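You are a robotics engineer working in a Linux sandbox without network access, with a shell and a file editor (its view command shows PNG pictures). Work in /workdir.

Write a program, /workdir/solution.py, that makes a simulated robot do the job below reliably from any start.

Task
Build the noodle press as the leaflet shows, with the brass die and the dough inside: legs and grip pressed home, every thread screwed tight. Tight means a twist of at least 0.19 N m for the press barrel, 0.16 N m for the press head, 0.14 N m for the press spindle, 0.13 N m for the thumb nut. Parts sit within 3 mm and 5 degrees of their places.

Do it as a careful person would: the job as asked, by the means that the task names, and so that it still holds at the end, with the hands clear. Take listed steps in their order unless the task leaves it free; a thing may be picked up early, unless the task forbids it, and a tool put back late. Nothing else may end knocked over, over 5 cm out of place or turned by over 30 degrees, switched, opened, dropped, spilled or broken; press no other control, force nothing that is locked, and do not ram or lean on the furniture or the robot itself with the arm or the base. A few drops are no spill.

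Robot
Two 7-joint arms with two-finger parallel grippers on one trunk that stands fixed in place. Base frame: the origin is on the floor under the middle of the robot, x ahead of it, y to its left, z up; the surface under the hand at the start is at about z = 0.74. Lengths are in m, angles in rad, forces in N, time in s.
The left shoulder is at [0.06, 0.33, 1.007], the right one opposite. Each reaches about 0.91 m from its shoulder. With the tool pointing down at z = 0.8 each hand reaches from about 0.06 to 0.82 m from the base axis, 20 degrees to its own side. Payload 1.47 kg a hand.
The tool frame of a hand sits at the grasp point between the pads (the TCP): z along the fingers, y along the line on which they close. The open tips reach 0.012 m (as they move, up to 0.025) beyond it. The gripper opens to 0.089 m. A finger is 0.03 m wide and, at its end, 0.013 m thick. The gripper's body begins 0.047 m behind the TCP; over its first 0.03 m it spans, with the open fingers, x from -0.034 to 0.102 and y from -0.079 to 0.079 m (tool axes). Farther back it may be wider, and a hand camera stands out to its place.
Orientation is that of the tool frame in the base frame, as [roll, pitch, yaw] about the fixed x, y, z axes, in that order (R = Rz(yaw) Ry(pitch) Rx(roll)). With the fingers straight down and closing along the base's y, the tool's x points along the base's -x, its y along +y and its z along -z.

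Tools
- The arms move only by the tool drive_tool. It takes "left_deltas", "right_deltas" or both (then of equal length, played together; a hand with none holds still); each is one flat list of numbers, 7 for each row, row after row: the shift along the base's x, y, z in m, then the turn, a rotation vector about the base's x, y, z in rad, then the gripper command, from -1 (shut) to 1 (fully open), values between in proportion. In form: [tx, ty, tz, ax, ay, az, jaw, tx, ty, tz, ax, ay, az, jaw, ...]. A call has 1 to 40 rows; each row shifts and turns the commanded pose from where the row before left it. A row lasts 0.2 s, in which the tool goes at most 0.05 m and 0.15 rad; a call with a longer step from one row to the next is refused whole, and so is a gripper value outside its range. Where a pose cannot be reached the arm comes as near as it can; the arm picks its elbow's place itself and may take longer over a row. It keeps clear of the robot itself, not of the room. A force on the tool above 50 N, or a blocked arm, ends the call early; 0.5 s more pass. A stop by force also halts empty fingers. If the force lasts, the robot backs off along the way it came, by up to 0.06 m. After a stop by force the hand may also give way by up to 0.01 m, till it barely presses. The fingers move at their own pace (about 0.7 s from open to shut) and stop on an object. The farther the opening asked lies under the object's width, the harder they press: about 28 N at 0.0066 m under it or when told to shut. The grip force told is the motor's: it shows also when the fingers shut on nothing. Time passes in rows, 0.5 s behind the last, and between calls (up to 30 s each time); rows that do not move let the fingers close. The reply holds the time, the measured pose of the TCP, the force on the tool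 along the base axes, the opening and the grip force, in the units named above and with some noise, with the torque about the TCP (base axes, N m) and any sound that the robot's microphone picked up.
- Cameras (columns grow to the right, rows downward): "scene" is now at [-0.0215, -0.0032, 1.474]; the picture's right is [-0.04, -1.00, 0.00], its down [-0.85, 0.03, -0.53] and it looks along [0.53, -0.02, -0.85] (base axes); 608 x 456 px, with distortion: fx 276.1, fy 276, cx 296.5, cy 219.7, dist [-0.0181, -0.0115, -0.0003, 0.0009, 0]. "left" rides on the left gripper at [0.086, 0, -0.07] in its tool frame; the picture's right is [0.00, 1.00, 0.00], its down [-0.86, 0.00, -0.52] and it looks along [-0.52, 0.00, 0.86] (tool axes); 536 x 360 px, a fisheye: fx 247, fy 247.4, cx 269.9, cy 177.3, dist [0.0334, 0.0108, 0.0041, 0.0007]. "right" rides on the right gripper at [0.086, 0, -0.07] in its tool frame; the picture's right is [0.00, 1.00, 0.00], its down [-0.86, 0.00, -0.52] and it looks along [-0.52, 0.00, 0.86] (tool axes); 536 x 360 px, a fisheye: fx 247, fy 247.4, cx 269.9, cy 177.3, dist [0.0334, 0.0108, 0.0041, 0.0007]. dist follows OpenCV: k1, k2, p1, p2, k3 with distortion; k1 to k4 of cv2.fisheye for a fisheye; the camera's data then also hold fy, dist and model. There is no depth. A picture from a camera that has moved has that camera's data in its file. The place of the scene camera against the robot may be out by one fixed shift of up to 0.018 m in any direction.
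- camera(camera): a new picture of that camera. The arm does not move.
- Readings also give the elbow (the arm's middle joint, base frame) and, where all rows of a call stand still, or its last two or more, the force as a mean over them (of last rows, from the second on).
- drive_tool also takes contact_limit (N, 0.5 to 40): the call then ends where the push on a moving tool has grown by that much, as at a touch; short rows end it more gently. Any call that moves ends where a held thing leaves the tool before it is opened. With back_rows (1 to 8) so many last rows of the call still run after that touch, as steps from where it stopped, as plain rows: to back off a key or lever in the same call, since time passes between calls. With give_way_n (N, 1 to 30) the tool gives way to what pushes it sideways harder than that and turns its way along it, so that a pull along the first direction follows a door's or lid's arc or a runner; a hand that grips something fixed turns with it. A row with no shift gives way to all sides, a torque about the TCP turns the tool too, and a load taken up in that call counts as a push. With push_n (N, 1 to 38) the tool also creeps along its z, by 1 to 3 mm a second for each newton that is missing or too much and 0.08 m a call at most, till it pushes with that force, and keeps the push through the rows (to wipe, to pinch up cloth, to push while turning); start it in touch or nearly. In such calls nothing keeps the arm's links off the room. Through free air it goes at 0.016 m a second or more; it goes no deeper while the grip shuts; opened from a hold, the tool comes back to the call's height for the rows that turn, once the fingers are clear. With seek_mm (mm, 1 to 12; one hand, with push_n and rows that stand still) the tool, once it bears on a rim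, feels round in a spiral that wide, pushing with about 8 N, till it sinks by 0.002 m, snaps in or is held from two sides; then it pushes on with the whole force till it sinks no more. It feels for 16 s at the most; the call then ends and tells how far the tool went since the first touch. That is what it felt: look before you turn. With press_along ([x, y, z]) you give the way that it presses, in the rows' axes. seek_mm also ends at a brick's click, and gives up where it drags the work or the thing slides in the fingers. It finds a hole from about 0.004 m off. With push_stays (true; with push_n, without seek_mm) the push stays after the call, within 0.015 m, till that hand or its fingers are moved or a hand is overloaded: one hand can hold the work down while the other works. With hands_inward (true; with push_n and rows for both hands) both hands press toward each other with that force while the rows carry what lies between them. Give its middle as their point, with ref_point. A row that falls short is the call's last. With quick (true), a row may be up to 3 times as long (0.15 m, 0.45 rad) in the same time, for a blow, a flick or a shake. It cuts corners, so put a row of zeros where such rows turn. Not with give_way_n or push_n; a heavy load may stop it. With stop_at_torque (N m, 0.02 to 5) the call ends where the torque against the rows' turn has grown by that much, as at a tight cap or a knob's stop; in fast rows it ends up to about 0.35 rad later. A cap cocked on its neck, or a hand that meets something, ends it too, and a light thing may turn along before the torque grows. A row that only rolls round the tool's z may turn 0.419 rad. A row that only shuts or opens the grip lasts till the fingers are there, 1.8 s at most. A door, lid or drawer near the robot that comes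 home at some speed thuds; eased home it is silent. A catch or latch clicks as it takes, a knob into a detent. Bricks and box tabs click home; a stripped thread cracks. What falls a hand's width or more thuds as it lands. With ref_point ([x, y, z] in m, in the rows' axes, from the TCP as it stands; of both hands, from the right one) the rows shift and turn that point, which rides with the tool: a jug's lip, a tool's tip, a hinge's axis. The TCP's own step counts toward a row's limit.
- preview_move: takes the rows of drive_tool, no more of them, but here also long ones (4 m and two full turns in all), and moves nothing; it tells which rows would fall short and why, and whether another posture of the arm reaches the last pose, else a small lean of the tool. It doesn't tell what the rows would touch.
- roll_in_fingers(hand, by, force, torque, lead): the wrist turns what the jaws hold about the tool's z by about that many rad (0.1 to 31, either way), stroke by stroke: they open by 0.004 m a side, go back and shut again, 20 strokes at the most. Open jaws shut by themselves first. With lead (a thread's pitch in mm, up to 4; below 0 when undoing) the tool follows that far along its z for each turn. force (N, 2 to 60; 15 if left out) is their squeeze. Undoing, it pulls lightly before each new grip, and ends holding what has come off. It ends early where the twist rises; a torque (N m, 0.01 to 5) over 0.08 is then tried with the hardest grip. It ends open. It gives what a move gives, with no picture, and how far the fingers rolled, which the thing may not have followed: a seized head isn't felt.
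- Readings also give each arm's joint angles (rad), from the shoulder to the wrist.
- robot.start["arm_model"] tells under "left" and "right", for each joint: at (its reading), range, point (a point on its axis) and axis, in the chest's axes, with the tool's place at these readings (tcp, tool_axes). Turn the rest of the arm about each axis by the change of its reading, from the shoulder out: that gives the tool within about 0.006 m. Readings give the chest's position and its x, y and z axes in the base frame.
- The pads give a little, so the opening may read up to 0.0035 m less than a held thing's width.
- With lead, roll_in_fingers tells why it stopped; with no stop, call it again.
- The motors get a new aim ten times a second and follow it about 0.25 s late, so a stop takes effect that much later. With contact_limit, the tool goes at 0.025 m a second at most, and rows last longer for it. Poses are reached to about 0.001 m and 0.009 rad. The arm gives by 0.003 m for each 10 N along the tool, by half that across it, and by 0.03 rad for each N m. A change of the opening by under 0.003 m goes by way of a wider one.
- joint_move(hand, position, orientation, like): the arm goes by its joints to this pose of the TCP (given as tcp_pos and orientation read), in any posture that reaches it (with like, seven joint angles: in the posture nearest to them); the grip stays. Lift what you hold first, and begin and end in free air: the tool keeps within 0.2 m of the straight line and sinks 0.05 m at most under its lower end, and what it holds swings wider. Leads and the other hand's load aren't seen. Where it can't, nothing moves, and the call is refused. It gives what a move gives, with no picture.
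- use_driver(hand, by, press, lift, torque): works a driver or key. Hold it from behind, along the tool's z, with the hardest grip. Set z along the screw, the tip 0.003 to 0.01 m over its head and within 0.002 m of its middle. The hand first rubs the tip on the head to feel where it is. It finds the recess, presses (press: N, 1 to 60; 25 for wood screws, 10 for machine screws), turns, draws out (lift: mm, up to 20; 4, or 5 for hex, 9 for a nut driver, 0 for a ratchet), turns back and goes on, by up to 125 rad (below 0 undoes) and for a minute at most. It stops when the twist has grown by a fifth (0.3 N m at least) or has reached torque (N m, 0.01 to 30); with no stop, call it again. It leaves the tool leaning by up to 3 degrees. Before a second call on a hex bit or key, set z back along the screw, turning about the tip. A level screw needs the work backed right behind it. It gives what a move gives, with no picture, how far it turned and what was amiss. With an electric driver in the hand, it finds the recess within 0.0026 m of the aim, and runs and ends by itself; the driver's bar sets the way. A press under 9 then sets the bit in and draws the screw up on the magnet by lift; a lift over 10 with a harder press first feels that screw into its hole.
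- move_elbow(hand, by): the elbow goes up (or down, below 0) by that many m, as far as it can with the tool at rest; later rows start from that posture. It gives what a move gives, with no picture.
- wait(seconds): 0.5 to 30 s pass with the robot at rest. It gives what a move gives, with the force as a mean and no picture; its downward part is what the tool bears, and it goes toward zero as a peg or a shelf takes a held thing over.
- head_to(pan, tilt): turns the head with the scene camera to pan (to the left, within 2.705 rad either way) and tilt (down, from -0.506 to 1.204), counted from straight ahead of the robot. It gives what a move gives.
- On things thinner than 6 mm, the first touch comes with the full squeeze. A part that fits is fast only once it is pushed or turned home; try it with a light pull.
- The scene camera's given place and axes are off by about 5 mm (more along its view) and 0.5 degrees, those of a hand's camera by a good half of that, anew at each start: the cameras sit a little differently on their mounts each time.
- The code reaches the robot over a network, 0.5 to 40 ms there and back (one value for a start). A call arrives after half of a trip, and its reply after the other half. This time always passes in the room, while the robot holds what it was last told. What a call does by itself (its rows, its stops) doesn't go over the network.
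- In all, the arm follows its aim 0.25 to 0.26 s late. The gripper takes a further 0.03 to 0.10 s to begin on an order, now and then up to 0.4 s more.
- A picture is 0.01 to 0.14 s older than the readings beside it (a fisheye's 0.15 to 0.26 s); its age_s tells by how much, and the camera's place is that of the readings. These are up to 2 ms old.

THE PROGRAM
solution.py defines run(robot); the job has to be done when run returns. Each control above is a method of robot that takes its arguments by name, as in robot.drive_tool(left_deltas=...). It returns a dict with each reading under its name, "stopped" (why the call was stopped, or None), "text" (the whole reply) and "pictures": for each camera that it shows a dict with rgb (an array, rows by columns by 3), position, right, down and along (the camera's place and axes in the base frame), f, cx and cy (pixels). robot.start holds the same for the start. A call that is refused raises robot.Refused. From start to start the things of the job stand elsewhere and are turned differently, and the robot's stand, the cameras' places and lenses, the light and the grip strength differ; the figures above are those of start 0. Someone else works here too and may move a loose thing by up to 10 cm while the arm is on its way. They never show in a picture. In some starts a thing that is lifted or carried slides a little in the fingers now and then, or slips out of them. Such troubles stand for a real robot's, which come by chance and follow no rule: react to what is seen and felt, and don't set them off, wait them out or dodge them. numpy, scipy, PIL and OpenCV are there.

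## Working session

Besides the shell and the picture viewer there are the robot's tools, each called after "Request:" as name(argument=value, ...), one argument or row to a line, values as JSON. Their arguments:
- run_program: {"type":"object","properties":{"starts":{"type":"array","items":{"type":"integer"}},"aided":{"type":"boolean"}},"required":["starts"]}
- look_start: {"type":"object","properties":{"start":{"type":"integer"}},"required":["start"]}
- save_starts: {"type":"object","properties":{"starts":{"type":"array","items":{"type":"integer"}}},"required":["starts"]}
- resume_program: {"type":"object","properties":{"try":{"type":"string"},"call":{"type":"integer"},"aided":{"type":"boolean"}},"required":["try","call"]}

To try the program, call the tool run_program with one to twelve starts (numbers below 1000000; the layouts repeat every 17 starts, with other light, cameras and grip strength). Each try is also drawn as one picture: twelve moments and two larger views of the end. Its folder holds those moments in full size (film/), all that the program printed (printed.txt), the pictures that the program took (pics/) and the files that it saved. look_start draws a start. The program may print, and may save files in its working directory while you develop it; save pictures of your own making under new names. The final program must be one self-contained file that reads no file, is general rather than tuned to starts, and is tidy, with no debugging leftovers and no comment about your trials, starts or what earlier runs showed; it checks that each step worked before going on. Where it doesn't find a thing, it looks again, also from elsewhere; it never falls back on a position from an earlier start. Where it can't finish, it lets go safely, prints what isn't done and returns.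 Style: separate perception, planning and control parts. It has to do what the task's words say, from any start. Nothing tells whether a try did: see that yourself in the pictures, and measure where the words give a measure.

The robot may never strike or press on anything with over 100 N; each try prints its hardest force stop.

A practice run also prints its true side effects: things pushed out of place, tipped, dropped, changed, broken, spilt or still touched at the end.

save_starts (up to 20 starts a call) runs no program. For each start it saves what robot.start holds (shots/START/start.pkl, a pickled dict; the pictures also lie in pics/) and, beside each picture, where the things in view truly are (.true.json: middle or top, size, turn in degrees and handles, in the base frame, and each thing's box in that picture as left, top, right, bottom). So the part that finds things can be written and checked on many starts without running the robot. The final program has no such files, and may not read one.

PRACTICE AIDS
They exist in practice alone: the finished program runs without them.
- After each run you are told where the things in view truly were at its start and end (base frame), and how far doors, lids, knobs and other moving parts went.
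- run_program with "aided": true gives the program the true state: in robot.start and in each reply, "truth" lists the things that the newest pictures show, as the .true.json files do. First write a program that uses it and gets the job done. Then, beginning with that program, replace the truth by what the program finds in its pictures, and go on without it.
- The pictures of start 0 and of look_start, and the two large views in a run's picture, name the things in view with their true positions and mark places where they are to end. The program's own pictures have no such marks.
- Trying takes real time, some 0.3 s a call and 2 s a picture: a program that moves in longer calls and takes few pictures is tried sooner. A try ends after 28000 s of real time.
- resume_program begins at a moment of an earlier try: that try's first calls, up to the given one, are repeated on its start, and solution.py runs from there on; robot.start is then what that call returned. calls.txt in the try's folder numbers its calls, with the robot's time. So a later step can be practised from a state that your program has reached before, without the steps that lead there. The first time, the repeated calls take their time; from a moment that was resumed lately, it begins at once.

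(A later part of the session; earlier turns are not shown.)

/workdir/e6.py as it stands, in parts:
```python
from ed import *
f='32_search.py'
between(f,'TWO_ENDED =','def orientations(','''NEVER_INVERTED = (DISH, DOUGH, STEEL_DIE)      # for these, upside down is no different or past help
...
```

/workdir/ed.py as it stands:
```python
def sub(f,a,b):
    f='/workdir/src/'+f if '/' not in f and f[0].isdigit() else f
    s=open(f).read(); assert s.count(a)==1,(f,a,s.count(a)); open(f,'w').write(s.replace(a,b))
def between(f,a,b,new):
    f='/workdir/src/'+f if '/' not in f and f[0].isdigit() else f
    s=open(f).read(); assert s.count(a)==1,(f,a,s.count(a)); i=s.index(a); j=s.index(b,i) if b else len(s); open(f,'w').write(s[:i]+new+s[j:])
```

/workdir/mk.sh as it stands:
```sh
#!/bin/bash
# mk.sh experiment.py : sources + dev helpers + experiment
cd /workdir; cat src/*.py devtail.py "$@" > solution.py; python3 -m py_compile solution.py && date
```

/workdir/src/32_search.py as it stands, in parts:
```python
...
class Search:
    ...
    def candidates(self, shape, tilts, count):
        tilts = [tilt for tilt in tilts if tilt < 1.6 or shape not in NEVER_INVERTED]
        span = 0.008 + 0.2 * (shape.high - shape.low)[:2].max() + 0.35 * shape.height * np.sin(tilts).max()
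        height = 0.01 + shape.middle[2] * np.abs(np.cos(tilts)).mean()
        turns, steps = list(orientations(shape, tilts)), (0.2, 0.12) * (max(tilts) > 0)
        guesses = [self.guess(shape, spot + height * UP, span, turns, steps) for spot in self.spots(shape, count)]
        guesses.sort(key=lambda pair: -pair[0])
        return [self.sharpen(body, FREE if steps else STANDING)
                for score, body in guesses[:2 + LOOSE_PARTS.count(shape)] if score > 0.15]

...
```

```bash
cd /workdir && cat src/00_head.py src/40_plan.py src/42_grasp.py
```

```text
"""Builds the noodle press of the leaflet with two arms.

The file has four parts:
  MODELS      the shapes of the parts and of the hand
  PERCEPTION  finds the parts in the hand cameras' pictures and measures their poses
  PLANNING    chooses hands, grasps and arm postures that keep clear of the other things
  CONTROL     moves the arms, carries out the leaflet's steps and checks each one

Lengths are in m and angles in rad; the outlines of the parts are given in mm.
"""
import contextlib
import functools
import itertools
import math
import re

import cv2
import numpy as np
from scipy import ndimage
from scipy.spatial import cKDTree
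from scipy.spatial.transform import Rotation

MM = 0.001
UP = np.array([0.0, 0.0, 1.0])
HANDS = ("left", "right")


def turn(vector):
    """The rotation matrix of a rotation vector."""
    return cv2.Rodrigues(np.asarray(vector, float))[0]


def rotvec(matrix):
    return Rotation.from_matrix(matrix).as_rotvec()


def yaw_turn(angle):
    return turn(angle * UP)


def unit(vector):
    vector = np.asarray(vector, float)
    return vector / (np.linalg.norm(vector, axis=-1, keepdims=True) + 1e-12)


def wrap(angle, period=2 * math.pi):
    return (angle + period / 2) % period - period / 2


def swing(a, b):
    """The least rotation that takes direction a to direction b."""
    axis = np.cross(a, b)
    if np.linalg.norm(axis) < 1e-9:
        return np.eye(3) if np.dot(a, b) > 0 else turn(math.pi * unit(np.cross(a, [0.6, 0.8, 0.1])))
    return turn(unit(axis) * math.atan2(np.linalg.norm(axis), np.dot(a, b)))


def box_corners(low, high):
    return np.where(np.arange(8)[:, None] & [1, 2, 4], high, low)


class Pose:
    """A place p and an orientation R."""

    def __init__(self, p=(0.0, 0.0, 0.0), R=None):
        self.p = np.array(p, float)
        self.R = np.eye(3) if R is None else np.array(R, float)

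    def __matmul__(self, other):
        return Pose(self.p + self.R @ other.p, self.R @ other.R)

    def inverse(self):
        return Pose(-self.R.T @ self.p, self.R.T)

    def apply(self, points):
        return np.asarray(points, float) @ self.R.T + self.p

    def local(self, points):
        return (np.asarray(points, float) - self.p) @ self.R

    def shifted(self, shift):
        return Pose(self.p + shift, self.R)

    def raised(self, height):
        return Pose(self.p + height * UP, self.R)

    def turned(self, rotation, about):
        return Pose(about + rotation @ (self.p - about), rotation @ self.R)

    @property
    def axis(self):
        return self.R[:, 2]

    @property
    def yaw(self):
        return math.atan2(self.R[1, 0], self.R[0, 0])

    @property
    def tilt(self):
        return math.acos(np.clip(self.R[2, 2], -1, 1))


# ======================================================================================
# PLANNING
# ======================================================================================

DOWN = np.diag([-1.0, 1.0, -1.0])      # fingers down, closing along y, the camera on the robot's side


def pointing_down(yaw):
    """The tool's orientation with the fingers down and the camera looking toward that bearing."""
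    return yaw_turn(yaw) @ DOWN


class Kinematics:
    """An arm's joints. Postures are sought with the elbow up, in line with the hand, so it stays off the walls."""

    def __init__(self, start, hand):
        model = start["arm_model"][hand]
        self.zero, self.limits = np.array(model["at"]), np.array(model["range"])
        self.points, self.axes = np.array(model["point"]), unit(model["axis"])
        self.tool = Pose(model["tcp"], Rotation.from_matrix(np.array(model["tool_axes"]).T).as_matrix())
        self.chest = Pose(start["chest position"], np.array(start["chest axes"]).T)
        self.shoulder = self.chest.apply(self.points[0])

    def forward(self, angles):
        """The tool's pose, and each joint's place and axis."""
        R, p = self.chest.R, self.chest.p
        points, axes = np.empty((7, 3)), np.empty((7, 3))
        for i in range(7):
            points[i], axes[i] = R @ self.points[i] + p, R @ self.axes[i]
            R = R @ turn(self.axes[i] * (angles[i] - self.zero[i]))
            p = points[i] - R @ self.points[i]
        return Pose(p, R) @ self.tool, points, axes

    def _first_guess(self, pose):
        wrist = pose.apply([0, 0, -0.2]) - self.shoulder
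        bearing = math.atan2(wrist[1], wrist[0]) * np.sign(self.axes[0][2])
        stretch = np.clip((np.hypot(*wrist[:2]) - 0.25) / 0.45, 0, 1)
        angles = np.array([bearing, 1.3 * stretch - 0.4, 0, 2.7 - 1.6 * stretch, 0, 0.8 + 0.4 * stretch, 0])
        tool, _, axes = self.forward(angles)
        angles[6] = rotvec(swing(pose.axis, tool.axis) @ pose.R @ tool.R.T) @ axes[6]
        return angles

    def solve(self, pose, near=None):
        """The joint angles for a pose, or None where it is out of easy reach.

        With near, the posture follows on from that one, so the wrist does not unwind on the way.
        """
        angles = self._first_guess(pose) if near is None else np.array(near, float)
        free = [0, 1, 3, 4, 5, 6]
        for _ in range(40):
            tool, points, axes = self.forward(angles)
            error = np.r_[pose.p - tool.p, 0.3 * cv2.Rodrigues(pose.R @ tool.R.T)[0].ravel()]
            if np.abs(error).max() < 2e-4:
                break
            jacobian = np.r_[np.cross(axes, tool.p - points).T, 0.3 * axes.T][:, free]
            step = jacobian.T @ np.linalg.solve(jacobian @ jacobian.T + 2e-4 * np.eye(6), error)
            angles[free] += step / max(1, np.abs(step).max() / 0.5)
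        else:
            return None
        if near is None:
            angles[6] = wrap(angles[6])
        margins = np.array([0.1, 0.1, 0.1, 0.01, 0.1, 0.1, 0.12])
        within = (angles > self.limits[:, 0] + margins).all() and (angles < self.limits[:, 1] - margins).all()
        return angles if within and angles[3] > 0.75 else None


@functools.lru_cache(64)
def hand_boxes(opening):
    """Boxes round the whole hand with its camera, in the tool frame."""
    return finger_boxes(opening) + [(np.array([0.03, -0.025, -0.14]), np.array([0.104, 0.025, -0.048])),
                                    (np.array([-0.05, -0.05, -0.29]), np.array([0.05, 0.05, -0.16]))]


def box_distance(points, low, high):
    return np.linalg.norm(np.maximum(np.maximum(low - points, points - high), 0), axis=1)


class Space:
    """The free room that one arm has among the things, the other arm and the walls."""

    LINK_RADIUS = 0.065
    MAST_ROOM, SHOULDER_ROOM = 0.135, 0.22      # round the head's mast and the other arm's shoulder

    def __init__(self, world, arm, other, other_angles, without):
        self.world, self.kinematics = world, arm.kinematics
        tool, joints, _ = other.kinematics.forward(other_angles)
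        self.other_hand = tool.p
        self.posts = [(np.zeros(2), self.MAST_ROOM), (joints[0, :2], self.SHOULDER_ROOM)]
        chain = [joints[0] - 0.25 * UP, joints[1], joints[3], joints[5], joints[6], tool.apply([0.03, 0, -0.05])]
        spine = np.vstack([np.linspace(a, b, 10) for a, b in zip(chain, chain[1:])])
        shell = (spine[:, None] + 0.075 * np.vstack([np.eye(3), -np.eye(3)])).reshape(-1, 3)
        corners = world.board.pose.apply(box_corners(BOARD.low, BOARD.high - 1.5 * MM * UP)[[4, 5, 7, 6, 4]])
        rim = np.vstack([np.linspace(a, b, 200) for a, b in zip(corners, corners[1:])])
        self.cloud = np.vstack([world.clutter, shell, rim] +
                               [body.points() for body in world.bodies if body is not without])
        self.tree = cKDTree(self.cloud)
        self._nearby = {}

    def nearby(self, point):
        """The points of the things that a hand with its middle at about this point may come close to."""
        cell = tuple(np.round(point / 0.04))
        if cell not in self._nearby:
            self._nearby[cell] = self.cloud[np.linalg.norm(self.cloud - 0.04 * np.array(cell), axis=1) < 0.26]
        return self._nearby[cell]

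    def height(self, points):
        """The least height of these points over the board or the table."""
        return (points[:, 2] - TABLE - BOARD.height * self.world.on_board(points, -0.003)).min()

    def hand_height(self, tool, opening):
        return self.height(tool.apply(np.vstack([box_corners(*box) for box in hand_boxes(opening)])))

    def hand_gap(self, tool, opening, cloud=None):
        """The hand's distance from the things, told up to 0.05 m."""
        local = tool.local(self.nearby(tool.apply([0.02, 0, -0.13])) if cloud is None else cloud)
        local = local[((local > [-0.1, -0.13, -0.34]) & (local < [0.155, 0.13, 0.075])).all(1)]
        return min(box_distance(local, *box).min(initial=0.05) for box in hand_boxes(opening))

    def spine(self, angles):
        """Points along the forearm and the wrist."""
        _, joints, _ = self.kinematics.forward(angles)
        return np.vstack([np.linspace(joints[3], joints[5], 8), np.linspace(joints[5], joints[6], 3)])

    def arm_gap(self, angles):
        """The distance of forearm and wrist from the things and from the walls beside and behind the table."""
        spine = self.spine(angles)
        walls = (np.array([0.42, 0.66]) - self.world.board.pose.local(spine)[:, :2]).min()
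        return min(self.tree.query(spine, distance_upper_bound=0.2)[0].min(), walls) - self.LINK_RADIUS

    def trunk_gap(self, angles):
        """How far forearm and wrist stay outside the room that the robot keeps free round itself."""
        spine = self.spine(angles)[:, :2]
        return min(np.linalg.norm(spine - place, axis=1).min() - radius for place, radius in self.posts)

    def gap(self, tool, angles, opening, load=None):
        """The least distance of arm, hand and load (points in the tool frame) from anything."""
        gap = min(self.hand_gap(tool, opening), self.hand_height(tool, opening), self.arm_gap(angles))
        if load is None:
            return gap
        points = tool.apply(load)
        return min(gap, self.height(points), self.tree.query(points, distance_upper_bound=0.05)[0].min())



class Pinch:
    """How the fingers take a part, in mm.

    width: the part's width there. tips: the point between the fingertips, from the upright line about which the grasp
    may be spun. face: the heights between which the pads can bear. room: what the open fingers leave on each side.
    roll: a sideways lean of the hand, for a slanted wall.
    """

    def __init__(self, width, tips, face, room=8, roll=0.0, spins=24, about=(0, 0)):
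        self.width, self.tips, self.face = width * MM, np.array(tips, float) * MM, np.array(face, float) * MM
        self.room, self.roll, self.about = room * MM, roll, np.r_[about, 0] * MM
        self.spins = np.arange(spins) * 2 * math.pi / spins


# The first pinch of a part is the one by which it is fitted; the others only get it out of a tight corner.
PINCHES = {
    LEG: [Pinch(17, (0, 0, 26), (30, 68), 9)],
    DISH: [Pinch(4.5, (0, 42.2, 10), (10, 25), 7.5, roll=-0.43)],
    COLLAR: [Pinch(53.4, (0, 0, 9.3), (8, 17), 7), Pinch(68, (0, 0, 1), (0, 8), 6, spins=6)],
    DIE: [Pinch(46.6, (0, 0, 11), (8, 18), 7)],
    BARREL: [Pinch(53.6, (0, 0, 42), (35, 74), 7)],
    DOUGH: [Pinch(38.4, (0, 0, 28), (14, 37))],
    PISTON: [Pinch(15.8, (0, 0, 18), (14, 28)), Pinch(46.2, (0, 0, 3), (2, 11), 7)],
    HEAD: [Pinch(31.8, (0, 0, 19), (18, 35)), Pinch(60.8, (0, 0, 3), (0, 15), 7)],
    SPINDLE: [Pinch(28, (0, 0, 52), (56.5, 70.5), 9)],
    CRANK: [Pinch(21.8, (6, 0, 2), (0, 11), 7, spins=2), Pinch(11.4, (0, 0, 2), (0, 11), 7, spins=2, about=(32, 0)),
            Pinch(7.8, (0, 0, 13), (12, 26), 7, spins=8, about=(CRANK_ARM, 0))],
    NUT: [Pinch(25, (0, 0, 5), (3.5, 16), 7)],
    GRIP: [Pinch(21.8, (0, 0, 10), (14, 30), 7)],
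}
FITTING_TURN = {COLLAR: COLLAR.period, CRANK: SPINDLE.period}      # the turns after which these fit their seats again
SLENDER = (LEG, SPINDLE)        # these stand poorly on the board, and their long shanks leave room for a leaning hand
SELF_RIGHTING = {COLLAR: 75, CRANK: 60, DIE: 45, HEAD: 45, PISTON: 45}      # from so many degrees these fall upright
LEAST_ROOM = 3.5 * MM


class Grasp:
    """The tool's pose in a part's frame: spun about the part's axis and leaning about the line on which it closes.

    depth and aside shift it along the tool's z and x.
    """

    def __init__(self, shape, pinch, spin=0.0, flip=0, lean=0.0, depth=0.0, aside=0.0, room=None):
        self.shape, self.width, self.spin, self.lean = shape, pinch.width, spin, lean
        self.kind = pinch, flip, lean, depth, aside
        self.opening = pinch.width + 2 * (room or pinch.room)
        R = turn([pinch.roll, lean, 0]) @ yaw_turn(math.pi * flip) @ DOWN
        pivot = np.r_[pinch.tips[:2], pinch.face.mean()] if lean else pinch.tips
        self.tip = tip_reach(pinch.width)
        unspun = Pose(pivot + R @ [aside, 0, depth - self.tip], R)
        self.tool = Pose(pinch.about, yaw_turn(spin)) @ unspun
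        face = unspun.local(pinch.tips * [1, 1, 0] + np.arange(*pinch.face, MM)[:, None] * UP)
        self.hold = MM * np.count_nonzero((np.abs(face[:, 0]) < 0.015) & (face[:, 2] < self.tip))

    def standoff(self):
        """How far back the hand stands when its fingertips are clear of the part."""
        return 0.015 + self.tip - self.tool.local(self.shape.surface())[:, 2].min()

    @property
    def loosened(self):
        """The opening at which the part is let go."""
        return self.width + 0.008


class Move:
    """A planned carry: an arm takes a body with a grasp and brings it to a target pose."""

    def __init__(self, cost, arm, body, grasp, target):
        self.cost, self.arm, self.body, self.grasp, self.target = cost, arm, body, grasp, target
        self.final = False      # whether the target is the body's place in the press


def backed(tool, distance):
    return tool.shifted(-distance * tool.axis)


def cheapest(moves):
    return min((move for move in moves if move), key=lambda move: move.cost, default=None)


def first(moves):
    return next(filter(None, moves), None)


def both_ways(*degrees):
    return [sign * math.radians(angle) for angle in degrees for sign in (-1, 1)]


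def resting(shape, spot, R):
    """The pose at which a part so turned lies with its middle over a spot and its lowest point on it."""
    return Pose(spot - R @ shape.middle * [1, 1, 0] - (shape.surface() @ R[2]).min() * UP, R)


class Planner:
    """Chooses hands, grasps and ways."""

    LEANS = both_ways(15, 30, 45, 60)
    STEEPEST = 1.08     # the tool's greatest angle from straight down
    HOVER = 0.02        # a carried part is looked at so far over its seat's entry
    ALL_TURNS = np.arange(24) * math.pi / 12

    def __init__(self, world, arms):
        self.world, self.arms = world, arms
        self.failures = []      # tool poses at which a grasp went wrong
        self.shortfalls = []    # (kinematics, tool pose) where an arm stopped short
< truncated lines 353-377 >
... - trunk)
        return crowding + elbow + wrist + 2 * failed

    def deepest(self, space, body, own, pinch, spin, flip, lean, aside, room):
        """The grasp of this kind that goes deepest with the fingers clear of everything, or None."""
        for depth in np.arange(10, -7, -2) * MM if lean else np.arange(0, -9, -2) * MM:
            grasp = Grasp(body.shape, pinch, spin, flip, lean, depth, aside, room)
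            tool = body.pose @ grasp.tool
            if -tool.axis[2] < math.cos(self.STEEPEST) or abs(tool.R[2, 1]) > 0.4 + abs(pinch.roll):
                return None
            if (grasp.hold >= 0.004 and min(space.hand_height(tool, grasp.width), space.hand_height(tool, grasp.opening)) > MM
                    and space.hand_gap(tool, grasp.opening) > 0.002
                    and not (lean and space.hand_gap(tool, grasp.opening, own) < MM)):
                return grasp
        return None

    def picks(self, space, body, leans, cramped=False):
        """The best grasps, with their costs, by which an arm can take a body up."""
        if np.linalg.norm((body.middle - space.kinematics.shoulder)[:2]) > 0.75 + 0.15 * any(leans):
            return []
        uphill = body.pose.R[2, :2] if body.pose.tilt > 0.02 and body.shape.period < 2 else (1, 0)
        asides, rooms = ((0.0, -0.007, 0.007), (None, LEAST_ROOM)) if cramped else ((0.0,), (None,))
        own, picks = body.points(), []
        for pinch in PINCHES[body.shape][:None if cramped else 1]:
            for spin, flip, lean, aside, room in itertools.product(
                    pinch.spins + math.atan2(uphill[1], uphill[0]), range(1 + bool(pinch.roll)), leans, asides, rooms):
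                grasp = self.deepest(space, body, own, pinch, spin, flip, lean, aside, room)
                if grasp:
                    tool = body.pose @ grasp.tool
                    cost = self.stance_cost(space, [tool, backed(tool, grasp.standoff), tool.raised(0.03)],
                                            grasp.opening, 0.002)
                    if cost is not None:
                        firmness = min(grasp.hold, 0.012) + min(grasp.kind[3], 0) / 2 - abs(aside) / 3
                        picks.append((cost + 0.5 * abs(lean) + 0.8 * bool(room) - 100 * firmness, grasp))
        return sorted(picks, key=lambda pick: pick[0])[:16]

    def carry(self, arm, space, body, picks, targets, hover, may_drop=0.0):
        """The cheapest move of a body by one of these picks; targets(grasp) gives the poses at which it may arrive."""
        costs, moves = {}, []
        for cost, grasp in picks:
            for target in targets(grasp):
                tool = target @ grasp.tool
                key = grasp.kind, tuple(np.round(tool.R, 2).ravel()), tuple(np.round(tool.p, 3))
                if key not in costs:
                    drop = max(0.0, MM - space.hand_height(tool, grasp.loosened))
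                    tool = tool.raised(drop)
                    fits = -tool.axis[2] > math.cos(self.STEEPEST) and drop <= may_drop
                    costs[key] = drop, self.stance_cost(space, [tool, tool.raised(hover), backed(tool, grasp.standoff)],
                                                        grasp.loosened, 0.0005) if fits else None
                drop, arrival = costs[key]
                if arrival is not None:
                    outward = (target.R @ body.shape.middle)[0] * (not may_drop)
                    moves.append(Move(cost + arrival + 200 * drop + 20 * outward, arm, body, grasp, target.raised(drop)))
        return cheapest(moves)

    def to_press(self, body, step, leans=(0.0,)):
        """A move straight to the step's seat, or None."""
        seat, period = self.world.seat_of(step).raised(step.rest), FITTING_TURN.get(body.shape)

        def targets(grasp):
            angles = np.arange(0, 6.28, period) if period else self.ALL_TURNS - grasp.spin
            return [seat.turned(yaw_turn(angle), seat.p) for angle in angles]

        spaces = [(arm, self.space(arm, body)) for arm in self.arms]
        move = cheapest(self.carry(arm, space, body, self.picks(space, body, leans), targets,
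                                   step.entry - step.rest + self.HOVER) for arm, space in spaces)
        if move:
            move.final = True
        return move

    def free_spots(self, body, near):
        """Places on the board with room round them, the nearest to a place first."""
        reach = np.linalg.norm((body.shape.surface() - body.shape.middle)[:, :2 + (body.pose.tilt > 0.8)], axis=1).max()
        spots = self.world.board.pose.apply(level_grid((-0.12, -0.36), (0.13, 0.37), 0.02, BOARD.height).reshape(-1, 3))
        others = np.vstack([other.points() for other in self.world.bodies if other is not body])
        room = cKDTree(others[:, :2]).query(spots[:, :2])[0] - reach
        order = np.argsort(np.linalg.norm(spots - near, axis=1) + 4 * np.maximum(0, 0.06 - room))
        chosen = []
        for spot in spots[order[room[order] > 0.015]]:
            if all(np.linalg.norm(spot - other) > 0.05 for other in chosen):
                chosen.append(spot)
        return chosen[:12]

    def to_board(self, body, tilt, leans, cramped, onward):
        """A move that sets a body, so tilted, on a free spot from which an onward move can be found; or None."""
        def targets(spot, grasp):
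            R = turn([0, -tilt, 0]) @ yaw_turn(math.pi * (grasp.lean < 0) - grasp.spin)
            return [resting(body.shape, spot, yaw_turn(angle) @ R) for angle in self.ALL_TURNS[::2]]

        spaces = [(arm, self.space(arm, body)) for arm in self.arms]
        hands = [(arm, space, body, self.picks(space, body, leans, cramped)) for arm, space in spaces]
        options = []
        for rank, spot in enumerate(self.free_spots(body, self.world.press[0].pose.p)):
            move = cheapest(self.carry(*hand, functools.partial(targets, spot), self.HOVER, 0.012) for hand in hands)
            options += [(move.cost + 0.08 * rank, move, spot)] if move else []
        start = body.pose
        for _, move, spot in sorted(options, key=lambda option: option[0]):
            righted = swing(move.target.axis, UP) if tilt < math.pi / 2 else np.eye(3)
            body.pose = resting(body.shape, spot, righted @ move.target.R)
            try:
                if onward():
                    return move
            finally:
                body.pose = start
        return None

    def next_move(self, bodies, step):
        """The move that brings one of these like parts to the step's seat, or a stage nearer to it; or None."""
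        def direct(body):
            return self.to_press(body, step) or body.shape in SLENDER and self.to_press(body, step, self.LEANS)

        def stood_up(body, leans, cramped=False, tilt=0.0):
            return self.to_board(body, tilt, leans, cramped, lambda: self.to_press(body, step))

        def tipped_up(body):
            tries = itertools.product(range(15, SELF_RIGHTING.get(body.shape, 0) + 1, 15), (30, 45, 60))
            return first(stood_up(body, both_ways(tilt + lean), True, math.radians(tilt)) for tilt, lean in tries)

        def laid_down(body):
            leans = (75, 90) if body.pose.tilt < 1.9 else (120, 135, 150)
            return body.shape.period < 2 and body.pose.tilt > 0.8 and first(
                self.to_board(body, math.pi / 2, both_ways(lean), True,
                              lambda: direct(body) or stood_up(body, self.LEANS) or tipped_up(body)) for lean in leans)

        stages = (lambda body: self.to_press(body, step), direct,
                  lambda body: body.pose.tilt < 0.02 and stood_up(body, [0.0]),
                  lambda body: stood_up(body, [0.0] + self.LEANS),
                  lambda body: body.pose.tilt < 1.3 and stood_up(body, [0.0] + self.LEANS[:6], True),
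                  tipped_up, laid_down, lambda body: stood_up(body, self.LEANS[4:], True))
        return first(stage(body) for stage in stages for body in bodies)

    def spot_for_load(self, arm):
        """A pose on the board at which an arm can put down what it holds."""
        space, shape = self.space(arm), arm.load.shape
        for spot in self.free_spots(arm.load, arm.pose.p):
            options = []
            for yaw, tilt in itertools.product(self.ALL_TURNS[::2], {0.0, 1.2 * (shape is LEG)}):
                target = resting(shape, spot, yaw_turn(yaw) @ turn(tilt * arm.grip.R[1]))
                tool = arm.tool_for(target)
                drop = max(0.0, MM - space.hand_height(tool, arm.opening))
                cost = self.stance_cost(space, [tool.raised(drop), tool.raised(drop + 0.04)], arm.opening + 0.008, 0.003)
                if cost is not None:
                    options.append((cost + 200 * drop, target.raised(drop)))
            if options:
                return min(options, key=lambda option: option[0])[1]
        raise Trouble(f"there is no room to put the {shape.name} down")

    def regrasp(self, body):
        """A move that only takes hold of a body, along its axis."""
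        return cheapest(Move(cost, arm, body, grasp, body.pose) for arm in self.arms
                        for cost, grasp in self.picks(self.space(arm, body), body, (0.0,)))

    def push_on(self, dish, away):
        """An arm, and three tool poses through which its shut fingers push the dish back from where it has slid."""
        options = []
        for arm in self.arms:
            space = self.space(arm, dish)
            for aside, lean, flip in itertools.product([0] + both_ways(10, 20, 35, 50), (0.45, 0.6, 0.75), (0, math.pi)):
                out = yaw_turn(aside) @ unit(away)
                leaning = yaw_turn(math.atan2(out[1], out[0])) @ turn([0, lean, 0])
                on_wall = dish.top + swing(UP, dish.pose.axis) @ (0.0502 * out - 0.006 * UP)
                touching = Pose(on_wall + leaning @ [0.0155, 0, tip_reach(0)], leaning @ pointing_down(flip))
                start, end = touching.shifted(0.008 * out), touching.shifted(-(away @ out + 0.002) * out)
                cost = self.stance_cost(space, [end, start, backed(start, 0.03)], 0.0, 0.001)
                if cost is not None:
                    options.append((cost + 8 * abs(aside), arm, (backed(start, 0.03), start, end)))
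        if not options:
            raise Trouble("no hand gets at the dish")
        return min(options, key=lambda option: option[0])[1:]

    # Ways through the free room

    def column(self, space, pose, angles, opening, load):
        """Stations (pose, angles, gap) from a pose upward.

        They draw toward the shoulder where the arm would not reach, and away from the press where it is overhead.
        """
        stations = [(pose, angles, space.gap(pose, angles, opening, load))]
        while pose.p[2] < 1.17 and len(stations) < 30:
            inward = unit((space.kinematics.shoulder - pose.p) * [1, 1, 0])
            outward = unit((pose.p - self.world.press[0].pose.p) * [1, 1, 0])
            shifts = [0.025 * UP + pull * inward for pull in np.arange(0, 0.06, 0.008)]
            for shift in shifts + [yaw_turn(angle) @ outward * 0.015 for angle in [0] + both_ways(35, 70)]:
                posture = space.kinematics.solve(pose.shifted(shift), angles)
                gap = -1.0 if posture is None else space.gap(pose.shifted(shift), posture, opening, load)
                if gap >= min(0.003, stations[-1][2] - MM):
                    break
            else:
                break
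            pose, angles = pose.shifted(shift), posture
            stations.append((pose, angles, gap))
        return stations

    @staticmethod
    def sweep(kinematics, start, end):
        """Poses and angles along the straight line between two postures."""
        count = math.ceil((np.abs(end - start) / [0.035, 0.04, 0.1, 0.05, 0.1, 0.07, 0.17]).max()) + 1
        return [(kinematics.forward(angles)[0], angles) for angles in np.linspace(start, end, count + 1)]

    def route(self, arm, goal, opening):
        """Three lists of stations that lead to a pose: up, across (the ends of straight joint moves), and down."""
        space, kinematics = self.space(arm, other_parked=False), arm.kinematics
        load = arm.load and arm.grip.apply(arm.load.shape.surface()[::7])
        end = kinematics.solve(goal)
        if end is None:
            raise Trouble("a pose is out of reach")
        start = kinematics.solve(arm.pose, arm.angles)
        rise = self.column(space, arm.pose, arm.angles if start is None else start, arm.opening, load)
        fall = self.column(space, goal, end, opening, load)
        wanted, options = 0.02 if arm.load else 0.03, []

        def rate(ups, across, downs):
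            gap = min(across[0][2], across[-1][2])
            for (_, a, _), (_, b, _) in zip(across, across[1:]):
                for pose, angles in self.sweep(kinematics, a, b):
                    if gap > 0.003:
                        gap = min(gap, space.gap(pose, angles, arm.opening, load))
            options.append((gap, (ups, across, downs)))
            return gap

        for level in np.arange(max(rise[0][0].p[2], fall[0][0].p[2]) + MM, 1.22, 0.025):
            ups, downs = ([station for station in column if station[0].p[2] < level] for column in (rise, fall))
            if rate(ups[1:], [ups[-1], downs[-1]], downs[-2::-1]) >= wanted:
                return options[-1][1]
        folded = (rise[-1][1] + fall[-1][1]) / 2
        folded[1:6] = [-0.3, 0, 1.83, 0, 1.61]
        rate(rise[1:], [rise[-1], (kinematics.forward(folded)[0], folded, 1.0), fall[-1]], fall[-2::-1])
        gap, way = max(options, key=lambda option: option[0])
        if gap < 0.005:
            raise Trouble("there is no free way")
        return way

    def clear_above(self, arm, pose, opening, wanted=0.02):
        """The lowest reachable pose over this one with that much room round the hand, or None."""
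        space = self.space(arm)
        inward = unit((arm.kinematics.shoulder - pose.p) * [1, 1, 0])
        for height, pull in itertools.product(np.arange(0, 0.3, 0.02), np.arange(0, 0.1, 0.02)):
            shifted = pose.shifted(height * UP + pull * inward)
            angles = arm.kinematics.solve(shifted)
            if angles is not None and space.gap(shifted, angles, opening) >= wanted:
                return shifted
        return None

    def nearest_arm(self, place):
        return min(self.arms, key=lambda arm: np.linalg.norm(arm.kinematics.shoulder - place))

    def lookouts(self, arm, place, opening):
        """Up to three poses from which an arm's camera sees a place closely from different sides."""
        bearing = math.atan2(*(place - arm.kinematics.shoulder)[1::-1])
        poses = [self.clear_above(arm, Pose(place + yaw_turn(yaw) @ [-0.025, 0, 0.085], pointing_down(yaw)), opening)
                 for yaw in bearing + math.pi + np.array([-2.1, 0, 2.1])]
        return [pose for pose in poses if pose]
```

```bash
cd /workdir && export OMP_NUM_THREADS=1 OPENBLAS_NUM_THREADS=1 && python3 - <<'E'
from ed import *
sub('32_search.py','''(0.2, 0.12) * (max(tilts) > 0)''','''(0.2, 0.12) if max(tilts) > 0 else ()''')
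E
grep -n ") \* (.*[<>]" src/*.py; ./mk.sh xw.py; (time timeout 560 python3 g24.py 28) 2>&1 | tail -30
```

```text
src/30_table.py:59:    rim = -np.sign(beyond) * (np.abs(beyond) < 0.012)
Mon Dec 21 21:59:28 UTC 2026
.....
. | 76 v60 head s0.68 e0.7 tilt 127/125 2s
73 v34 collar s0.62 e30.7 tilt 180/180 13s
70 v34 collar s0.69 e32.7 tilt 166/14 19s......
67 v22 leg s0.68 e27.6 tilt 90/90 6s. | 67 v56 collar s0.51 e0.7 tilt 180/180 17s
66 v31 dish s0.49 e3.4 tilt 0/5 9s | 66 v47 dish s0.09 e217.8 tilt 41/16 5s... | 66 v100 spindle s0.46 e4.5 tilt 93/82 3s | 66 v111 crank NONE true tilt 90 [0.211, -0.252, 0.009]
.
.
.

.
. | 123 v28 thumb nut s0.52 e1.0 tilt 180/180 1s..


. | 120 v28 thumb nut s0.49 e0.3 tilt 180/180 1s.
65 v19 leg s0.63 e143.7 tilt 88/0 6s......
..... | 61 v101 crank s0.58 e3.6 tilt 0/5 8s
60 v22 leg s0.70 e63.2 tilt 95/19 6s....
....
57 v19 leg s0.51 e91.9 tilt 0/0 4s | 57 v22 leg s0.60 e25.3 tilt 0/0 2s......
......
..... | 54 v103 thumb nut s0.64 e1.3 tilt 180/180 2s.
.....

real	2m23.192s
user	4m20.545s
sys	0m10.744s
```

```bash
cd /workdir && cat src/60_build.py
```

```text
class Builder:
    """Carries out the leaflet's steps."""

    ATTEMPTS = 6
    TWIST_MARGIN = 1.5
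    # Where the left hand stands for a survey: x, y and the bearing in which it looks. The right hand mirrors it.
    SURVEYS = ([(0.36, 0.44, -1.57), (0.58, 0.42, -1.57), (0.60, 0.20, 1.57), (0.36, 0.18, 1.57), (0.38, 0.10, -1.57),
                (0.55, 0.08, -1.57)],
               [(0.33, 0.40, 0.6), (0.58, 0.44, -2.4), (0.60, 0.25, 2.4), (0.42, 0.26, -0.8), (0.33, 0.12, 0.5),
                (0.56, 0.10, 3.0)])

    def __init__(self, robot):
        self.link = Link(robot)
        self.arms = [Arm(self.link, hand) for hand in HANDS]
        self.world = self.planner = None
        self.surveys = 0
        self.last_seen = None       # where the part of the present step was last known to be

    def build(self):
        to_do = list(STEPS)
        try:
            self.get_to_know_table()
            while to_do:
                self.carry_out(to_do[0])
                to_do.pop(0)
            self.mind_dish()
            report = "The noodle press is built."
        except Exception as trouble:    # whatever it is, the hands must still let go and stand clear
            names = [step.shape.name for step in to_do] or [DISH.name]
            report = f"Stopped: {trouble}. Not in place: {', '.join(names)}."
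        self.stand_clear()
        print(report)

    # Moving about

    def travel(self, arm, goal, opening=None):
        """Parks the other hand, and brings this one to a pose."""
        self.make_way(arm)
        self.move(arm, goal, arm.opening if opening is None else opening)

    def move(self, arm, goal, opening):
        """Brings a hand to a pose, over the things in between; an empty one opens as asked on its way down."""
        ups, across, downs = self.planner.route(arm, goal, opening)
        rise, fall = ([pose for pose, _, _ in stations] for stations in (ups, downs))
        legs = [([pose for pose, _ in self.planner.sweep(arm.kinematics, start, end)[1:-1]] + [last], end)
                for (_, start, _), (last, end, _) in zip(across, across[1:])]
        if arm.load:
            arm.glide(*rise, *[pose for poses, _ in legs for pose in poses], *fall, speed=0.7)
            return
        if rise:
            arm.glide(*rise, rest=0)
        for poses, angles in legs:
            try:
                arm.swing_to(poses[-1], angles)
            except Refusal:
                arm.glide(*poses)
        arm.asked = opening
        if fall or abs(opening - arm.opening) > 0.004:
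            arm.glide(*fall, goal)

    def check_reached(self, arm, goal):
        """Where an arm has stopped short of a pose, it is not sent there again."""
        if np.linalg.norm(arm.pose.p - goal.p) > 0.008 or np.linalg.norm(rotvec(arm.pose.R @ goal.R.T)) > 0.1:
            self.planner.shortfalls.append((arm.kinematics, goal))
            raise Trouble(f"the {arm.hand} arm does not get there")

    def make_way(self, arm):
        for other in self.arms:
            if other is not arm:
                self.park(other)

    def park(self, arm):
        if arm.parked:
            return
        if self.planner:
            self.move(arm, arm.parking, arm.opening)
        else:
            arm.swing_to(arm.parking, arm.parked_angles)

    def stand_clear(self):
        """Puts down whatever is still held and parks both hands."""
        for arm in sorted(self.arms, key=lambda arm: not arm.load):
            with contextlib.suppress(Trouble):
                self.free_hand(arm)
            try:
                self.park(arm)
            except Trouble:
                with contextlib.suppress(Trouble):
                    arm.glide(arm.pose.raised(0.08), speed=0.5)

    # Looking

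    def survey(self):
        """Pictures of the whole table from both hands, from other places than the last time."""
        views = []
        places = self.SURVEYS[self.surveys % len(self.SURVEYS)]
        self.surveys += 1
        for arm in [arm for arm in self.arms if not arm.load]:
            self.make_way(arm)
            for x, y, bearing in places:
                pose = Pose([x, arm.side * y, 1.05], pointing_down(arm.side * bearing))
                if self.planner:
                    pose = self.planner.clear_above(arm, pose, WIDEST)
                    if not pose:
                        continue
                    self.travel(arm, pose, WIDEST)
                else:
                    angles = arm.kinematics.solve(pose)
                    if angles is None:
                        continue
                    with contextlib.suppress(Refusal):
                        arm.swing_to(pose, angles)
                views.append(arm.look())
        return views

    def get_to_know_table(self):
        views = self.survey()
        try:
            self.world = World(views)
        except Trouble:
            self.world = World(views + self.survey())
        self.planner = Planner(self.world, self.arms)
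        for arm in reversed(self.arms):
            views += self.look_round(self.world.press[0].pose.p, arm)
        self.world.calibrate(views)

    def look_round(self, place, arm=None):
        """Close pictures of a place from several sides."""
        arm, views = arm or self.planner.nearest_arm(place), []
        for pose in self.planner.lookouts(arm, place, WIDEST):
            self.travel(arm, pose, WIDEST)
            views.append(arm.look())
        return views

    def seek(self, shape):
        """Looks for a part that has gone astray: first where it was last, then all over the table."""
        place, self.last_seen = self.last_seen, None
        if place is not None and self.world.find_near(shape, self.look_round(place), place):
            return
        for _ in self.SURVEYS:
            self.world.revise(self.survey())
            if shape not in self.world.missing():
                return
        if not self.world.loose_parts(shape):
            raise Lost(f"the {shape.name} is not to be seen")

    # Taking a part

    def fetch(self, step):
        """Takes a step's part up, by a stop on the board if it lies badly or out of the right hand's reach."""
        for _ in range(10):
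            if step.shape in self.world.missing():
                self.seek(step.shape)
            bodies = self.world.loose_parts(step.shape)
            doubtful = [body for body in bodies if not body.sure]
            if doubtful:
                self.doubt(doubtful[0])
                continue
            move = self.planner.next_move(bodies, step)
            if not move:
                self.planner.shortfalls.clear()
                raise Trouble(f"no hand can bring the {step.shape.name} to its place")
            if not self.approach(move):
                self.doubt(move.body)
                continue
            self.take(move, step)
            if move.final:
                return move
            self.put_down(move.arm, move.target)
        raise Trouble(f"the {step.shape.name} does not stay where it was seen")

    def doubt(self, body):
        """Forgets a part's pose, so that it is looked for afresh."""
        self.world.loose.remove(body)
        self.last_seen = body.middle

    def approach(self, move):
        """Brings the open fingers round a part; false if a last look does not show it there."""
        arm, body, grasp = move.arm, move.body, move.grasp
        above = backed(body.pose @ grasp.tool, grasp.standoff)
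        self.travel(arm, above, grasp.opening)
        self.check_reached(arm, above)
        if not self.world.confirm(body, [arm.look()]):
            return False
        tool = body.pose @ grasp.tool
        arm.glide(backed(tool, grasp.standoff - 0.005), rest=0)
        touched = arm.drive(creep(tool.p - arm.pose.p, 0.004) + still(1), contact_limit=4)
        if np.linalg.norm(tool.p - arm.pose.p) < (0.003 if touched else 0.005):
            return True
        if touched:
            self.doubt(body)
            self.planner.failures.append(tool)
        else:
            self.planner.shortfalls.append((arm.kinematics, tool))
        arm.glide(backed(tool, grasp.standoff), speed=0.5)
        raise Trouble(f"the fingers do not get round the {body.shape.name}")

    def close_on(self, move):
        arm, body, grasp = move.arm, move.body, move.grasp
        arm.set_opening(0)
        if not -0.0045 < arm.opening - grasp.width < 0.005:
            self.doubt(body)
            self.planner.failures.append(arm.pose)
            arm.set_opening(grasp.opening)
            arm.glide(backed(arm.pose, grasp.standoff), speed=0.5)
            raise Trouble(f"the fingers did not close on the {body.shape.name} as they should")
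        planned = grasp.tool.inverse()
        arm.load, arm.grasp, arm.snapped = body, grasp, False
        arm.grip = planned.shifted((arm.pose.local(body.pose.p) - planned.p) * [1, 0, 1])
        self.world.loose.remove(body)

    def take(self, move, step):
        arm, body = move.arm, move.body
        self.close_on(move)
        if body.threaded:
            arm.roll(-2 * math.pi * (step.rest / MM / step.pitch + 1), step.pitch, 2 * self.TWIST_MARGIN * step.twist)
            arm.set_opening(0)
            body.threaded = False
        out = body.pose.axis if body.shape in SLENDER and body.pose.tilt < 0.8 else UP
        arm.glide(arm.pose.shifted(0.03 * out), speed=0.5, rest=0)

    def bring_over(self, arm, target, height, keen=False):
        """Carries the load over a target, and measures there how it sits in the fingers; gives the view."""
        above = arm.tool_for(target).raised(height)
        self.travel(arm, above)
        self.check_reached(arm, above)
        body, view = arm.load, arm.look()
        body.pose = arm.load_pose
        self.world.cover([body])
        arm.grip = measure_grip(body, arm.grip, view, keen or body.shape is DISH)
        body.pose = arm.load_pose
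        return view

    def let_go(self, arm):
        """Opens the fingers a little and draws them off the part."""
        body, arm.load = arm.load, None
        body.pose = arm.load_pose
        self.last_seen = body.middle
        arm.set_opening(arm.grasp.loosened)
        arm.glide(backed(arm.pose, arm.grasp.standoff), speed=0.5)
        return body

    def put_down(self, arm, target):
        """Sets the load on the board."""
        self.bring_over(arm, target, 0.025)
        body = arm.load
        target = Pose(target.p, swing(body.pose.axis, target.axis) @ body.pose.R)
        arm.glide(arm.tool_for(target).raised(0.008), speed=0.5, rest=0)
        arm.drive(creep(-0.014 * UP, 0.002), contact_limit=2)
        self.let_go(arm)
        body.pose = resting(body.shape, np.r_[body.middle[:2], self.world.board.top[2]], target.R)
        body.sure = target.tilt < 0.02
        self.world.loose.append(body)

    def free_hand(self, arm):
        """Sets any load on a free spot or, with no way there, on whatever lies under it."""
        try:
            if arm.load:
                self.put_down(arm, self.planner.spot_for_load(arm))
        except Trouble:
            if not arm.load:
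                raise
            arm.drive(creep((TABLE - arm.pose.p[2]) * UP, 0.005), contact_limit=3)
            self.let_go(arm)

    # Fitting a part

    def carry_out(self, step):
        """Does a step; after a mishap it frees the hands, looks at how things stand and tries again."""
        self.last_seen = None
        for attempt in range(self.ATTEMPTS):
            try:
                if not (attempt and self.recover(step, attempt)):
                    self.fit(step)
                return
            except Lost:
                raise
            except Trouble as trouble:
                print(f"Fitting the {step.shape.name}: {trouble}.")
                if isinstance(trouble, Slip):
                    self.last_seen = np.r_[trouble.place[:2], TABLE + 0.03]
        raise Trouble(f"the {step.shape.name} could not be fitted")

    def recover(self, step, attempt):
        """True if the part turns out to lie in its place already."""
        for arm in self.arms:
            self.free_hand(arm)
        body = Body(step.shape, self.world.seat_of(step))
        body.threaded = step.joint == "screwed"
        astray = self.last_seen is not None and step.shape in self.world.missing()
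        if astray and np.linalg.norm((self.last_seen - body.pose.p)[:2]) < 0.04:
            if step.joint == "let in" and self.tamp(self.planner.nearest_arm(body.top), body, step):
                return True
            seen = self.see_at_seat(body, step, self.look_round(body.middle))
            if seen and self.sits(seen, body) and step.joint == "laid" and body.shape is not CRANK:
                self.world.press.append(body)
                return True
            if seen:
                self.world.loose.append(seen)
        if attempt % 2 == 0:
            self.world.revise(self.survey())
        return False

    def fit(self, step):
        move = self.fetch(step)
        arm = move.arm
        self.insert(move, step)
        if step.joint == "pressed":
            self.press_home(arm, step)
        if step.joint == "screwed":
            arm = self.screw_tight(move, step)
        body = self.let_go(arm)
        if not (step.joint == "let in" and self.tamp(arm, body, step)):
            self.check_fitted(body, step, [arm.look()])

    def insert(self, move, step):
        """Lowers the load into its seat as far as it goes without pressing or turning."""
        arm, body = move.arm, move.body
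        target, hover, surveyed = move.target, step.entry - step.rest + Planner.HOVER, False
        for attempt in range(3):
            view = self.bring_over(arm, target, hover, keen=attempt > 0)
            if not self.world.locate_press([view], [body]) and not surveyed:
                on_base, surveyed = self.world.press[0].pose.inverse() @ target, True
                self.world.find_press(self.survey())
                view = self.bring_over(arm, self.world.press[0].pose @ on_base, hover)
                self.world.locate_press([view], [body])
            seat = self.world.seat_of(step, [view], [body])
            R = swing(body.pose.axis, UP) @ body.pose.R
            if body.shape in FITTING_TURN:
                R = yaw_turn(-wrap(Pose(R=R).yaw - seat.yaw, FITTING_TURN[body.shape])) @ R
            target = Pose(seat.p + step.rest * UP, R)
            above = step.entry - step.rest + 0.005
            arm.glide(arm.tool_for(target).raised(above), speed=0.5, rest=0)
            beyond = 0.0 if step.joint == "let in" else 0.004
            touched = arm.drive(creep(-(above + beyond) * UP, 0.002), give_way_n=2, contact_limit=5)
            if body.shape is DISH:      # held by its rim, it bears no push; the ring on the base guides it in
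                return
            if touched and not arm.snapped and arm.load_pose.p[2] > target.p[2] + 0.002:
                arm.drive(still(4), push_n=8, seek_mm=3, press_along=[0, 0, -1])
            if arm.snapped or arm.load_pose.p[2] < target.p[2] + 0.003:
                return
            arm.glide(arm.pose.raised(0.015), speed=0.4, rest=0)
        raise Trouble("it does not go in")

    def tamp(self, arm, body, step):
        """Nudges a part down the barrel with the shut fingertips; true if they feel its top at the right height."""
        body.pose = self.world.seat_of(step)
        R = swing(arm.pose.axis, -UP) @ arm.pose.R
        on_top = Pose(body.top + tip_reach(0) * UP, R)
        outside = Pose(self.world.fitted(BARREL).top + (tip_reach(0) + 0.03) * UP, R)
        self.travel(arm, outside, 0.0)
        for x, y in (0, 0), (0.005, 0), (-0.005, 0), (0, 0.006), (0, -0.006), (0, 0):
            arm.glide(on_top.shifted(R @ [x, y, 0]).raised(0.02), speed=0.5)
            arm.drive(creep(-0.026 * UP, 0.002), contact_limit=5)
            if arm.pose.p[2] > on_top.p[2] + 0.0015:
                arm.drive(still(4), push_n=12)
            excess = arm.pose.p[2] - on_top.p[2]
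            arm.glide(arm.pose.raised(0.02 - excess), speed=0.5, rest=0)
            if excess < 0.0015:
                break
        arm.glide(outside, speed=0.5)
        if -0.004 < excess < 0.0015 or excess > 0 and body.shape is DOUGH:      # the piston may yet right the dough
            self.world.press.append(body)
        return body in self.world.press

    def press_home(self, arm, step):
        """Pushes until the part is heard to snap in."""
        for force in (10, 13, 16):
            if not arm.snapped:
                arm.drive(still(4), push_n=force, press_along=[0, 0, -1])
        if not arm.snapped:
            arm.glide(arm.pose.raised(step.entry + 0.008), speed=0.2)
            raise Trouble("it does not snap home")

    def screw_tight(self, move, step):
        """Turns the part until it twice bears the twist asked for; gives the arm that holds it."""
        arm, body = move.arm, move.body
        seat = self.world.seat_of(step)
        if arm.pose.axis[2] > -math.cos(0.1):
            self.let_go(arm)
            body.pose, body.sure = seat.raised(step.rest), True
            self.world.loose.append(body)
            move = self.planner.regrasp(body)
            if not move or not self.approach(move):
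                raise Trouble("it cannot be gripped along its axis")
            self.close_on(move)
            arm = move.arm
        on_seat = Pose(seat.p + Grasp(body.shape, PINCHES[body.shape][0]).tool.p, swing(arm.pose.axis, -UP) @ arm.pose.R)
        turns, tight, body.threaded = 0.0, 0, True
        while tight < 2 and turns < step.rest / MM / step.pitch + 4:
            if turns or np.linalg.norm((arm.pose.p - on_seat.p)[:2]) > 0.002:
                arm.asked = arm.grasp.loosened
                arm.drive(still(not turns))
                arm.glide(on_seat.raised(max(0.0, step.rest - turns * step.pitch * MM) * (not tight)))
            rolled, stopped = arm.roll(0.6 if tight else 4 * math.pi, step.pitch, self.TWIST_MARGIN * step.twist)
            turns += rolled / (2 * math.pi) + 0.01
            if stopped and "twist" not in stopped:
                break
            tight = tight + 1 if stopped else 0
        if tight < 2:
            self.let_go(arm)
            raise Trouble("its thread does not draw tight")
        return arm

    # Checking

    def see_at_seat(self, body, step, views):
        """The part as the views show it at its seat, or None; the body itself is put where it ought to be."""
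        self.world.locate_press(views, [body])
        seat = self.world.seat_of(step)
        yaw = Pose(R=swing(body.pose.axis, UP) @ body.pose.R).yaw
        body.pose = Pose(seat.p, yaw_turn(yaw - wrap(yaw - seat.yaw, COLLAR.period) * (body.shape is COLLAR)))
        seen = self.world.measure_fitted(body, step, views)
        seen.sure, seen.threaded = True, body.threaded
        return seen if seen.support > 0.47 else None

    @staticmethod
    def sits(seen, body):
        aside, above = np.linalg.norm((seen.middle - body.middle)[:2]), seen.middle[2] - body.middle[2]
        if body.shape is CRANK:
            return abs(above) < 0.008 and seen.pose.tilt < CRANK_DROOP + 0.09
        return aside < 0.0027 and -0.004 < above < (0.0015 if body.shape is DISH else 0.0025) and seen.pose.tilt < 0.07

    def check_fitted(self, body, step, views):
        """Looks whether the part sits in its place; from then on it counts as a part of the press."""
        seen = self.see_at_seat(body, step, views)
        if not (seen and self.sits(seen, body)) or body.shape is SPINDLE:
            self.world.loose.append(body)
            try:
                views = views + self.look_round(body.top)
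            finally:
                self.world.loose.remove(body)
            seen = self.see_at_seat(body, step, views)
        if not seen:
            raise Trouble("it is not to be seen in its place")
        if not self.sits(seen, body):
            self.world.loose.append(seen)
            raise Trouble("it does not sit down in its place")
        self.world.press.append(body)
        if body.shape is SPINDLE:
            self.world.measure_turn(body, views, np.arange(6) * SPINDLE.period / 6)
        if body.shape is NUT:
            self.world.measure_turn(self.world.fitted(CRANK), views, (-0.1, -0.05, 0.0, 0.05, 0.1))

    def mind_dish(self):
        """A part that fell may have knocked the dish out of its ring: looks, and pushes it back."""
        step = next(step for step in STEPS if step.shape is DISH)
        dish = self.world.fitted(DISH)
        for _ in range(self.ATTEMPTS):
            views = self.look_round(dish.middle)
            self.world.locate_press(views)
            dish.pose = self.world.seat_of(step)
            seen = self.world.measure_dish(views)
            away = (seen.middle - dish.middle) * [1, 1, 0]
            if seen.support < 0.4:
                raise Trouble("the dish is not to be seen")
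            if np.linalg.norm(away) < 0.003:
                return
            dish.pose = seen.pose
            arm, (outside, start, end) = self.planner.push_on(dish, away)
            self.travel(arm, outside, 0.0)
            arm.glide(start, speed=0.4)
            arm.drive(creep(end.p - arm.pose.p, 0.002), contact_limit=3)
            arm.glide(start, outside, speed=0.4)
        raise Trouble("the dish does not go back into its ring")


def run(robot):
    Builder(robot).build()
```

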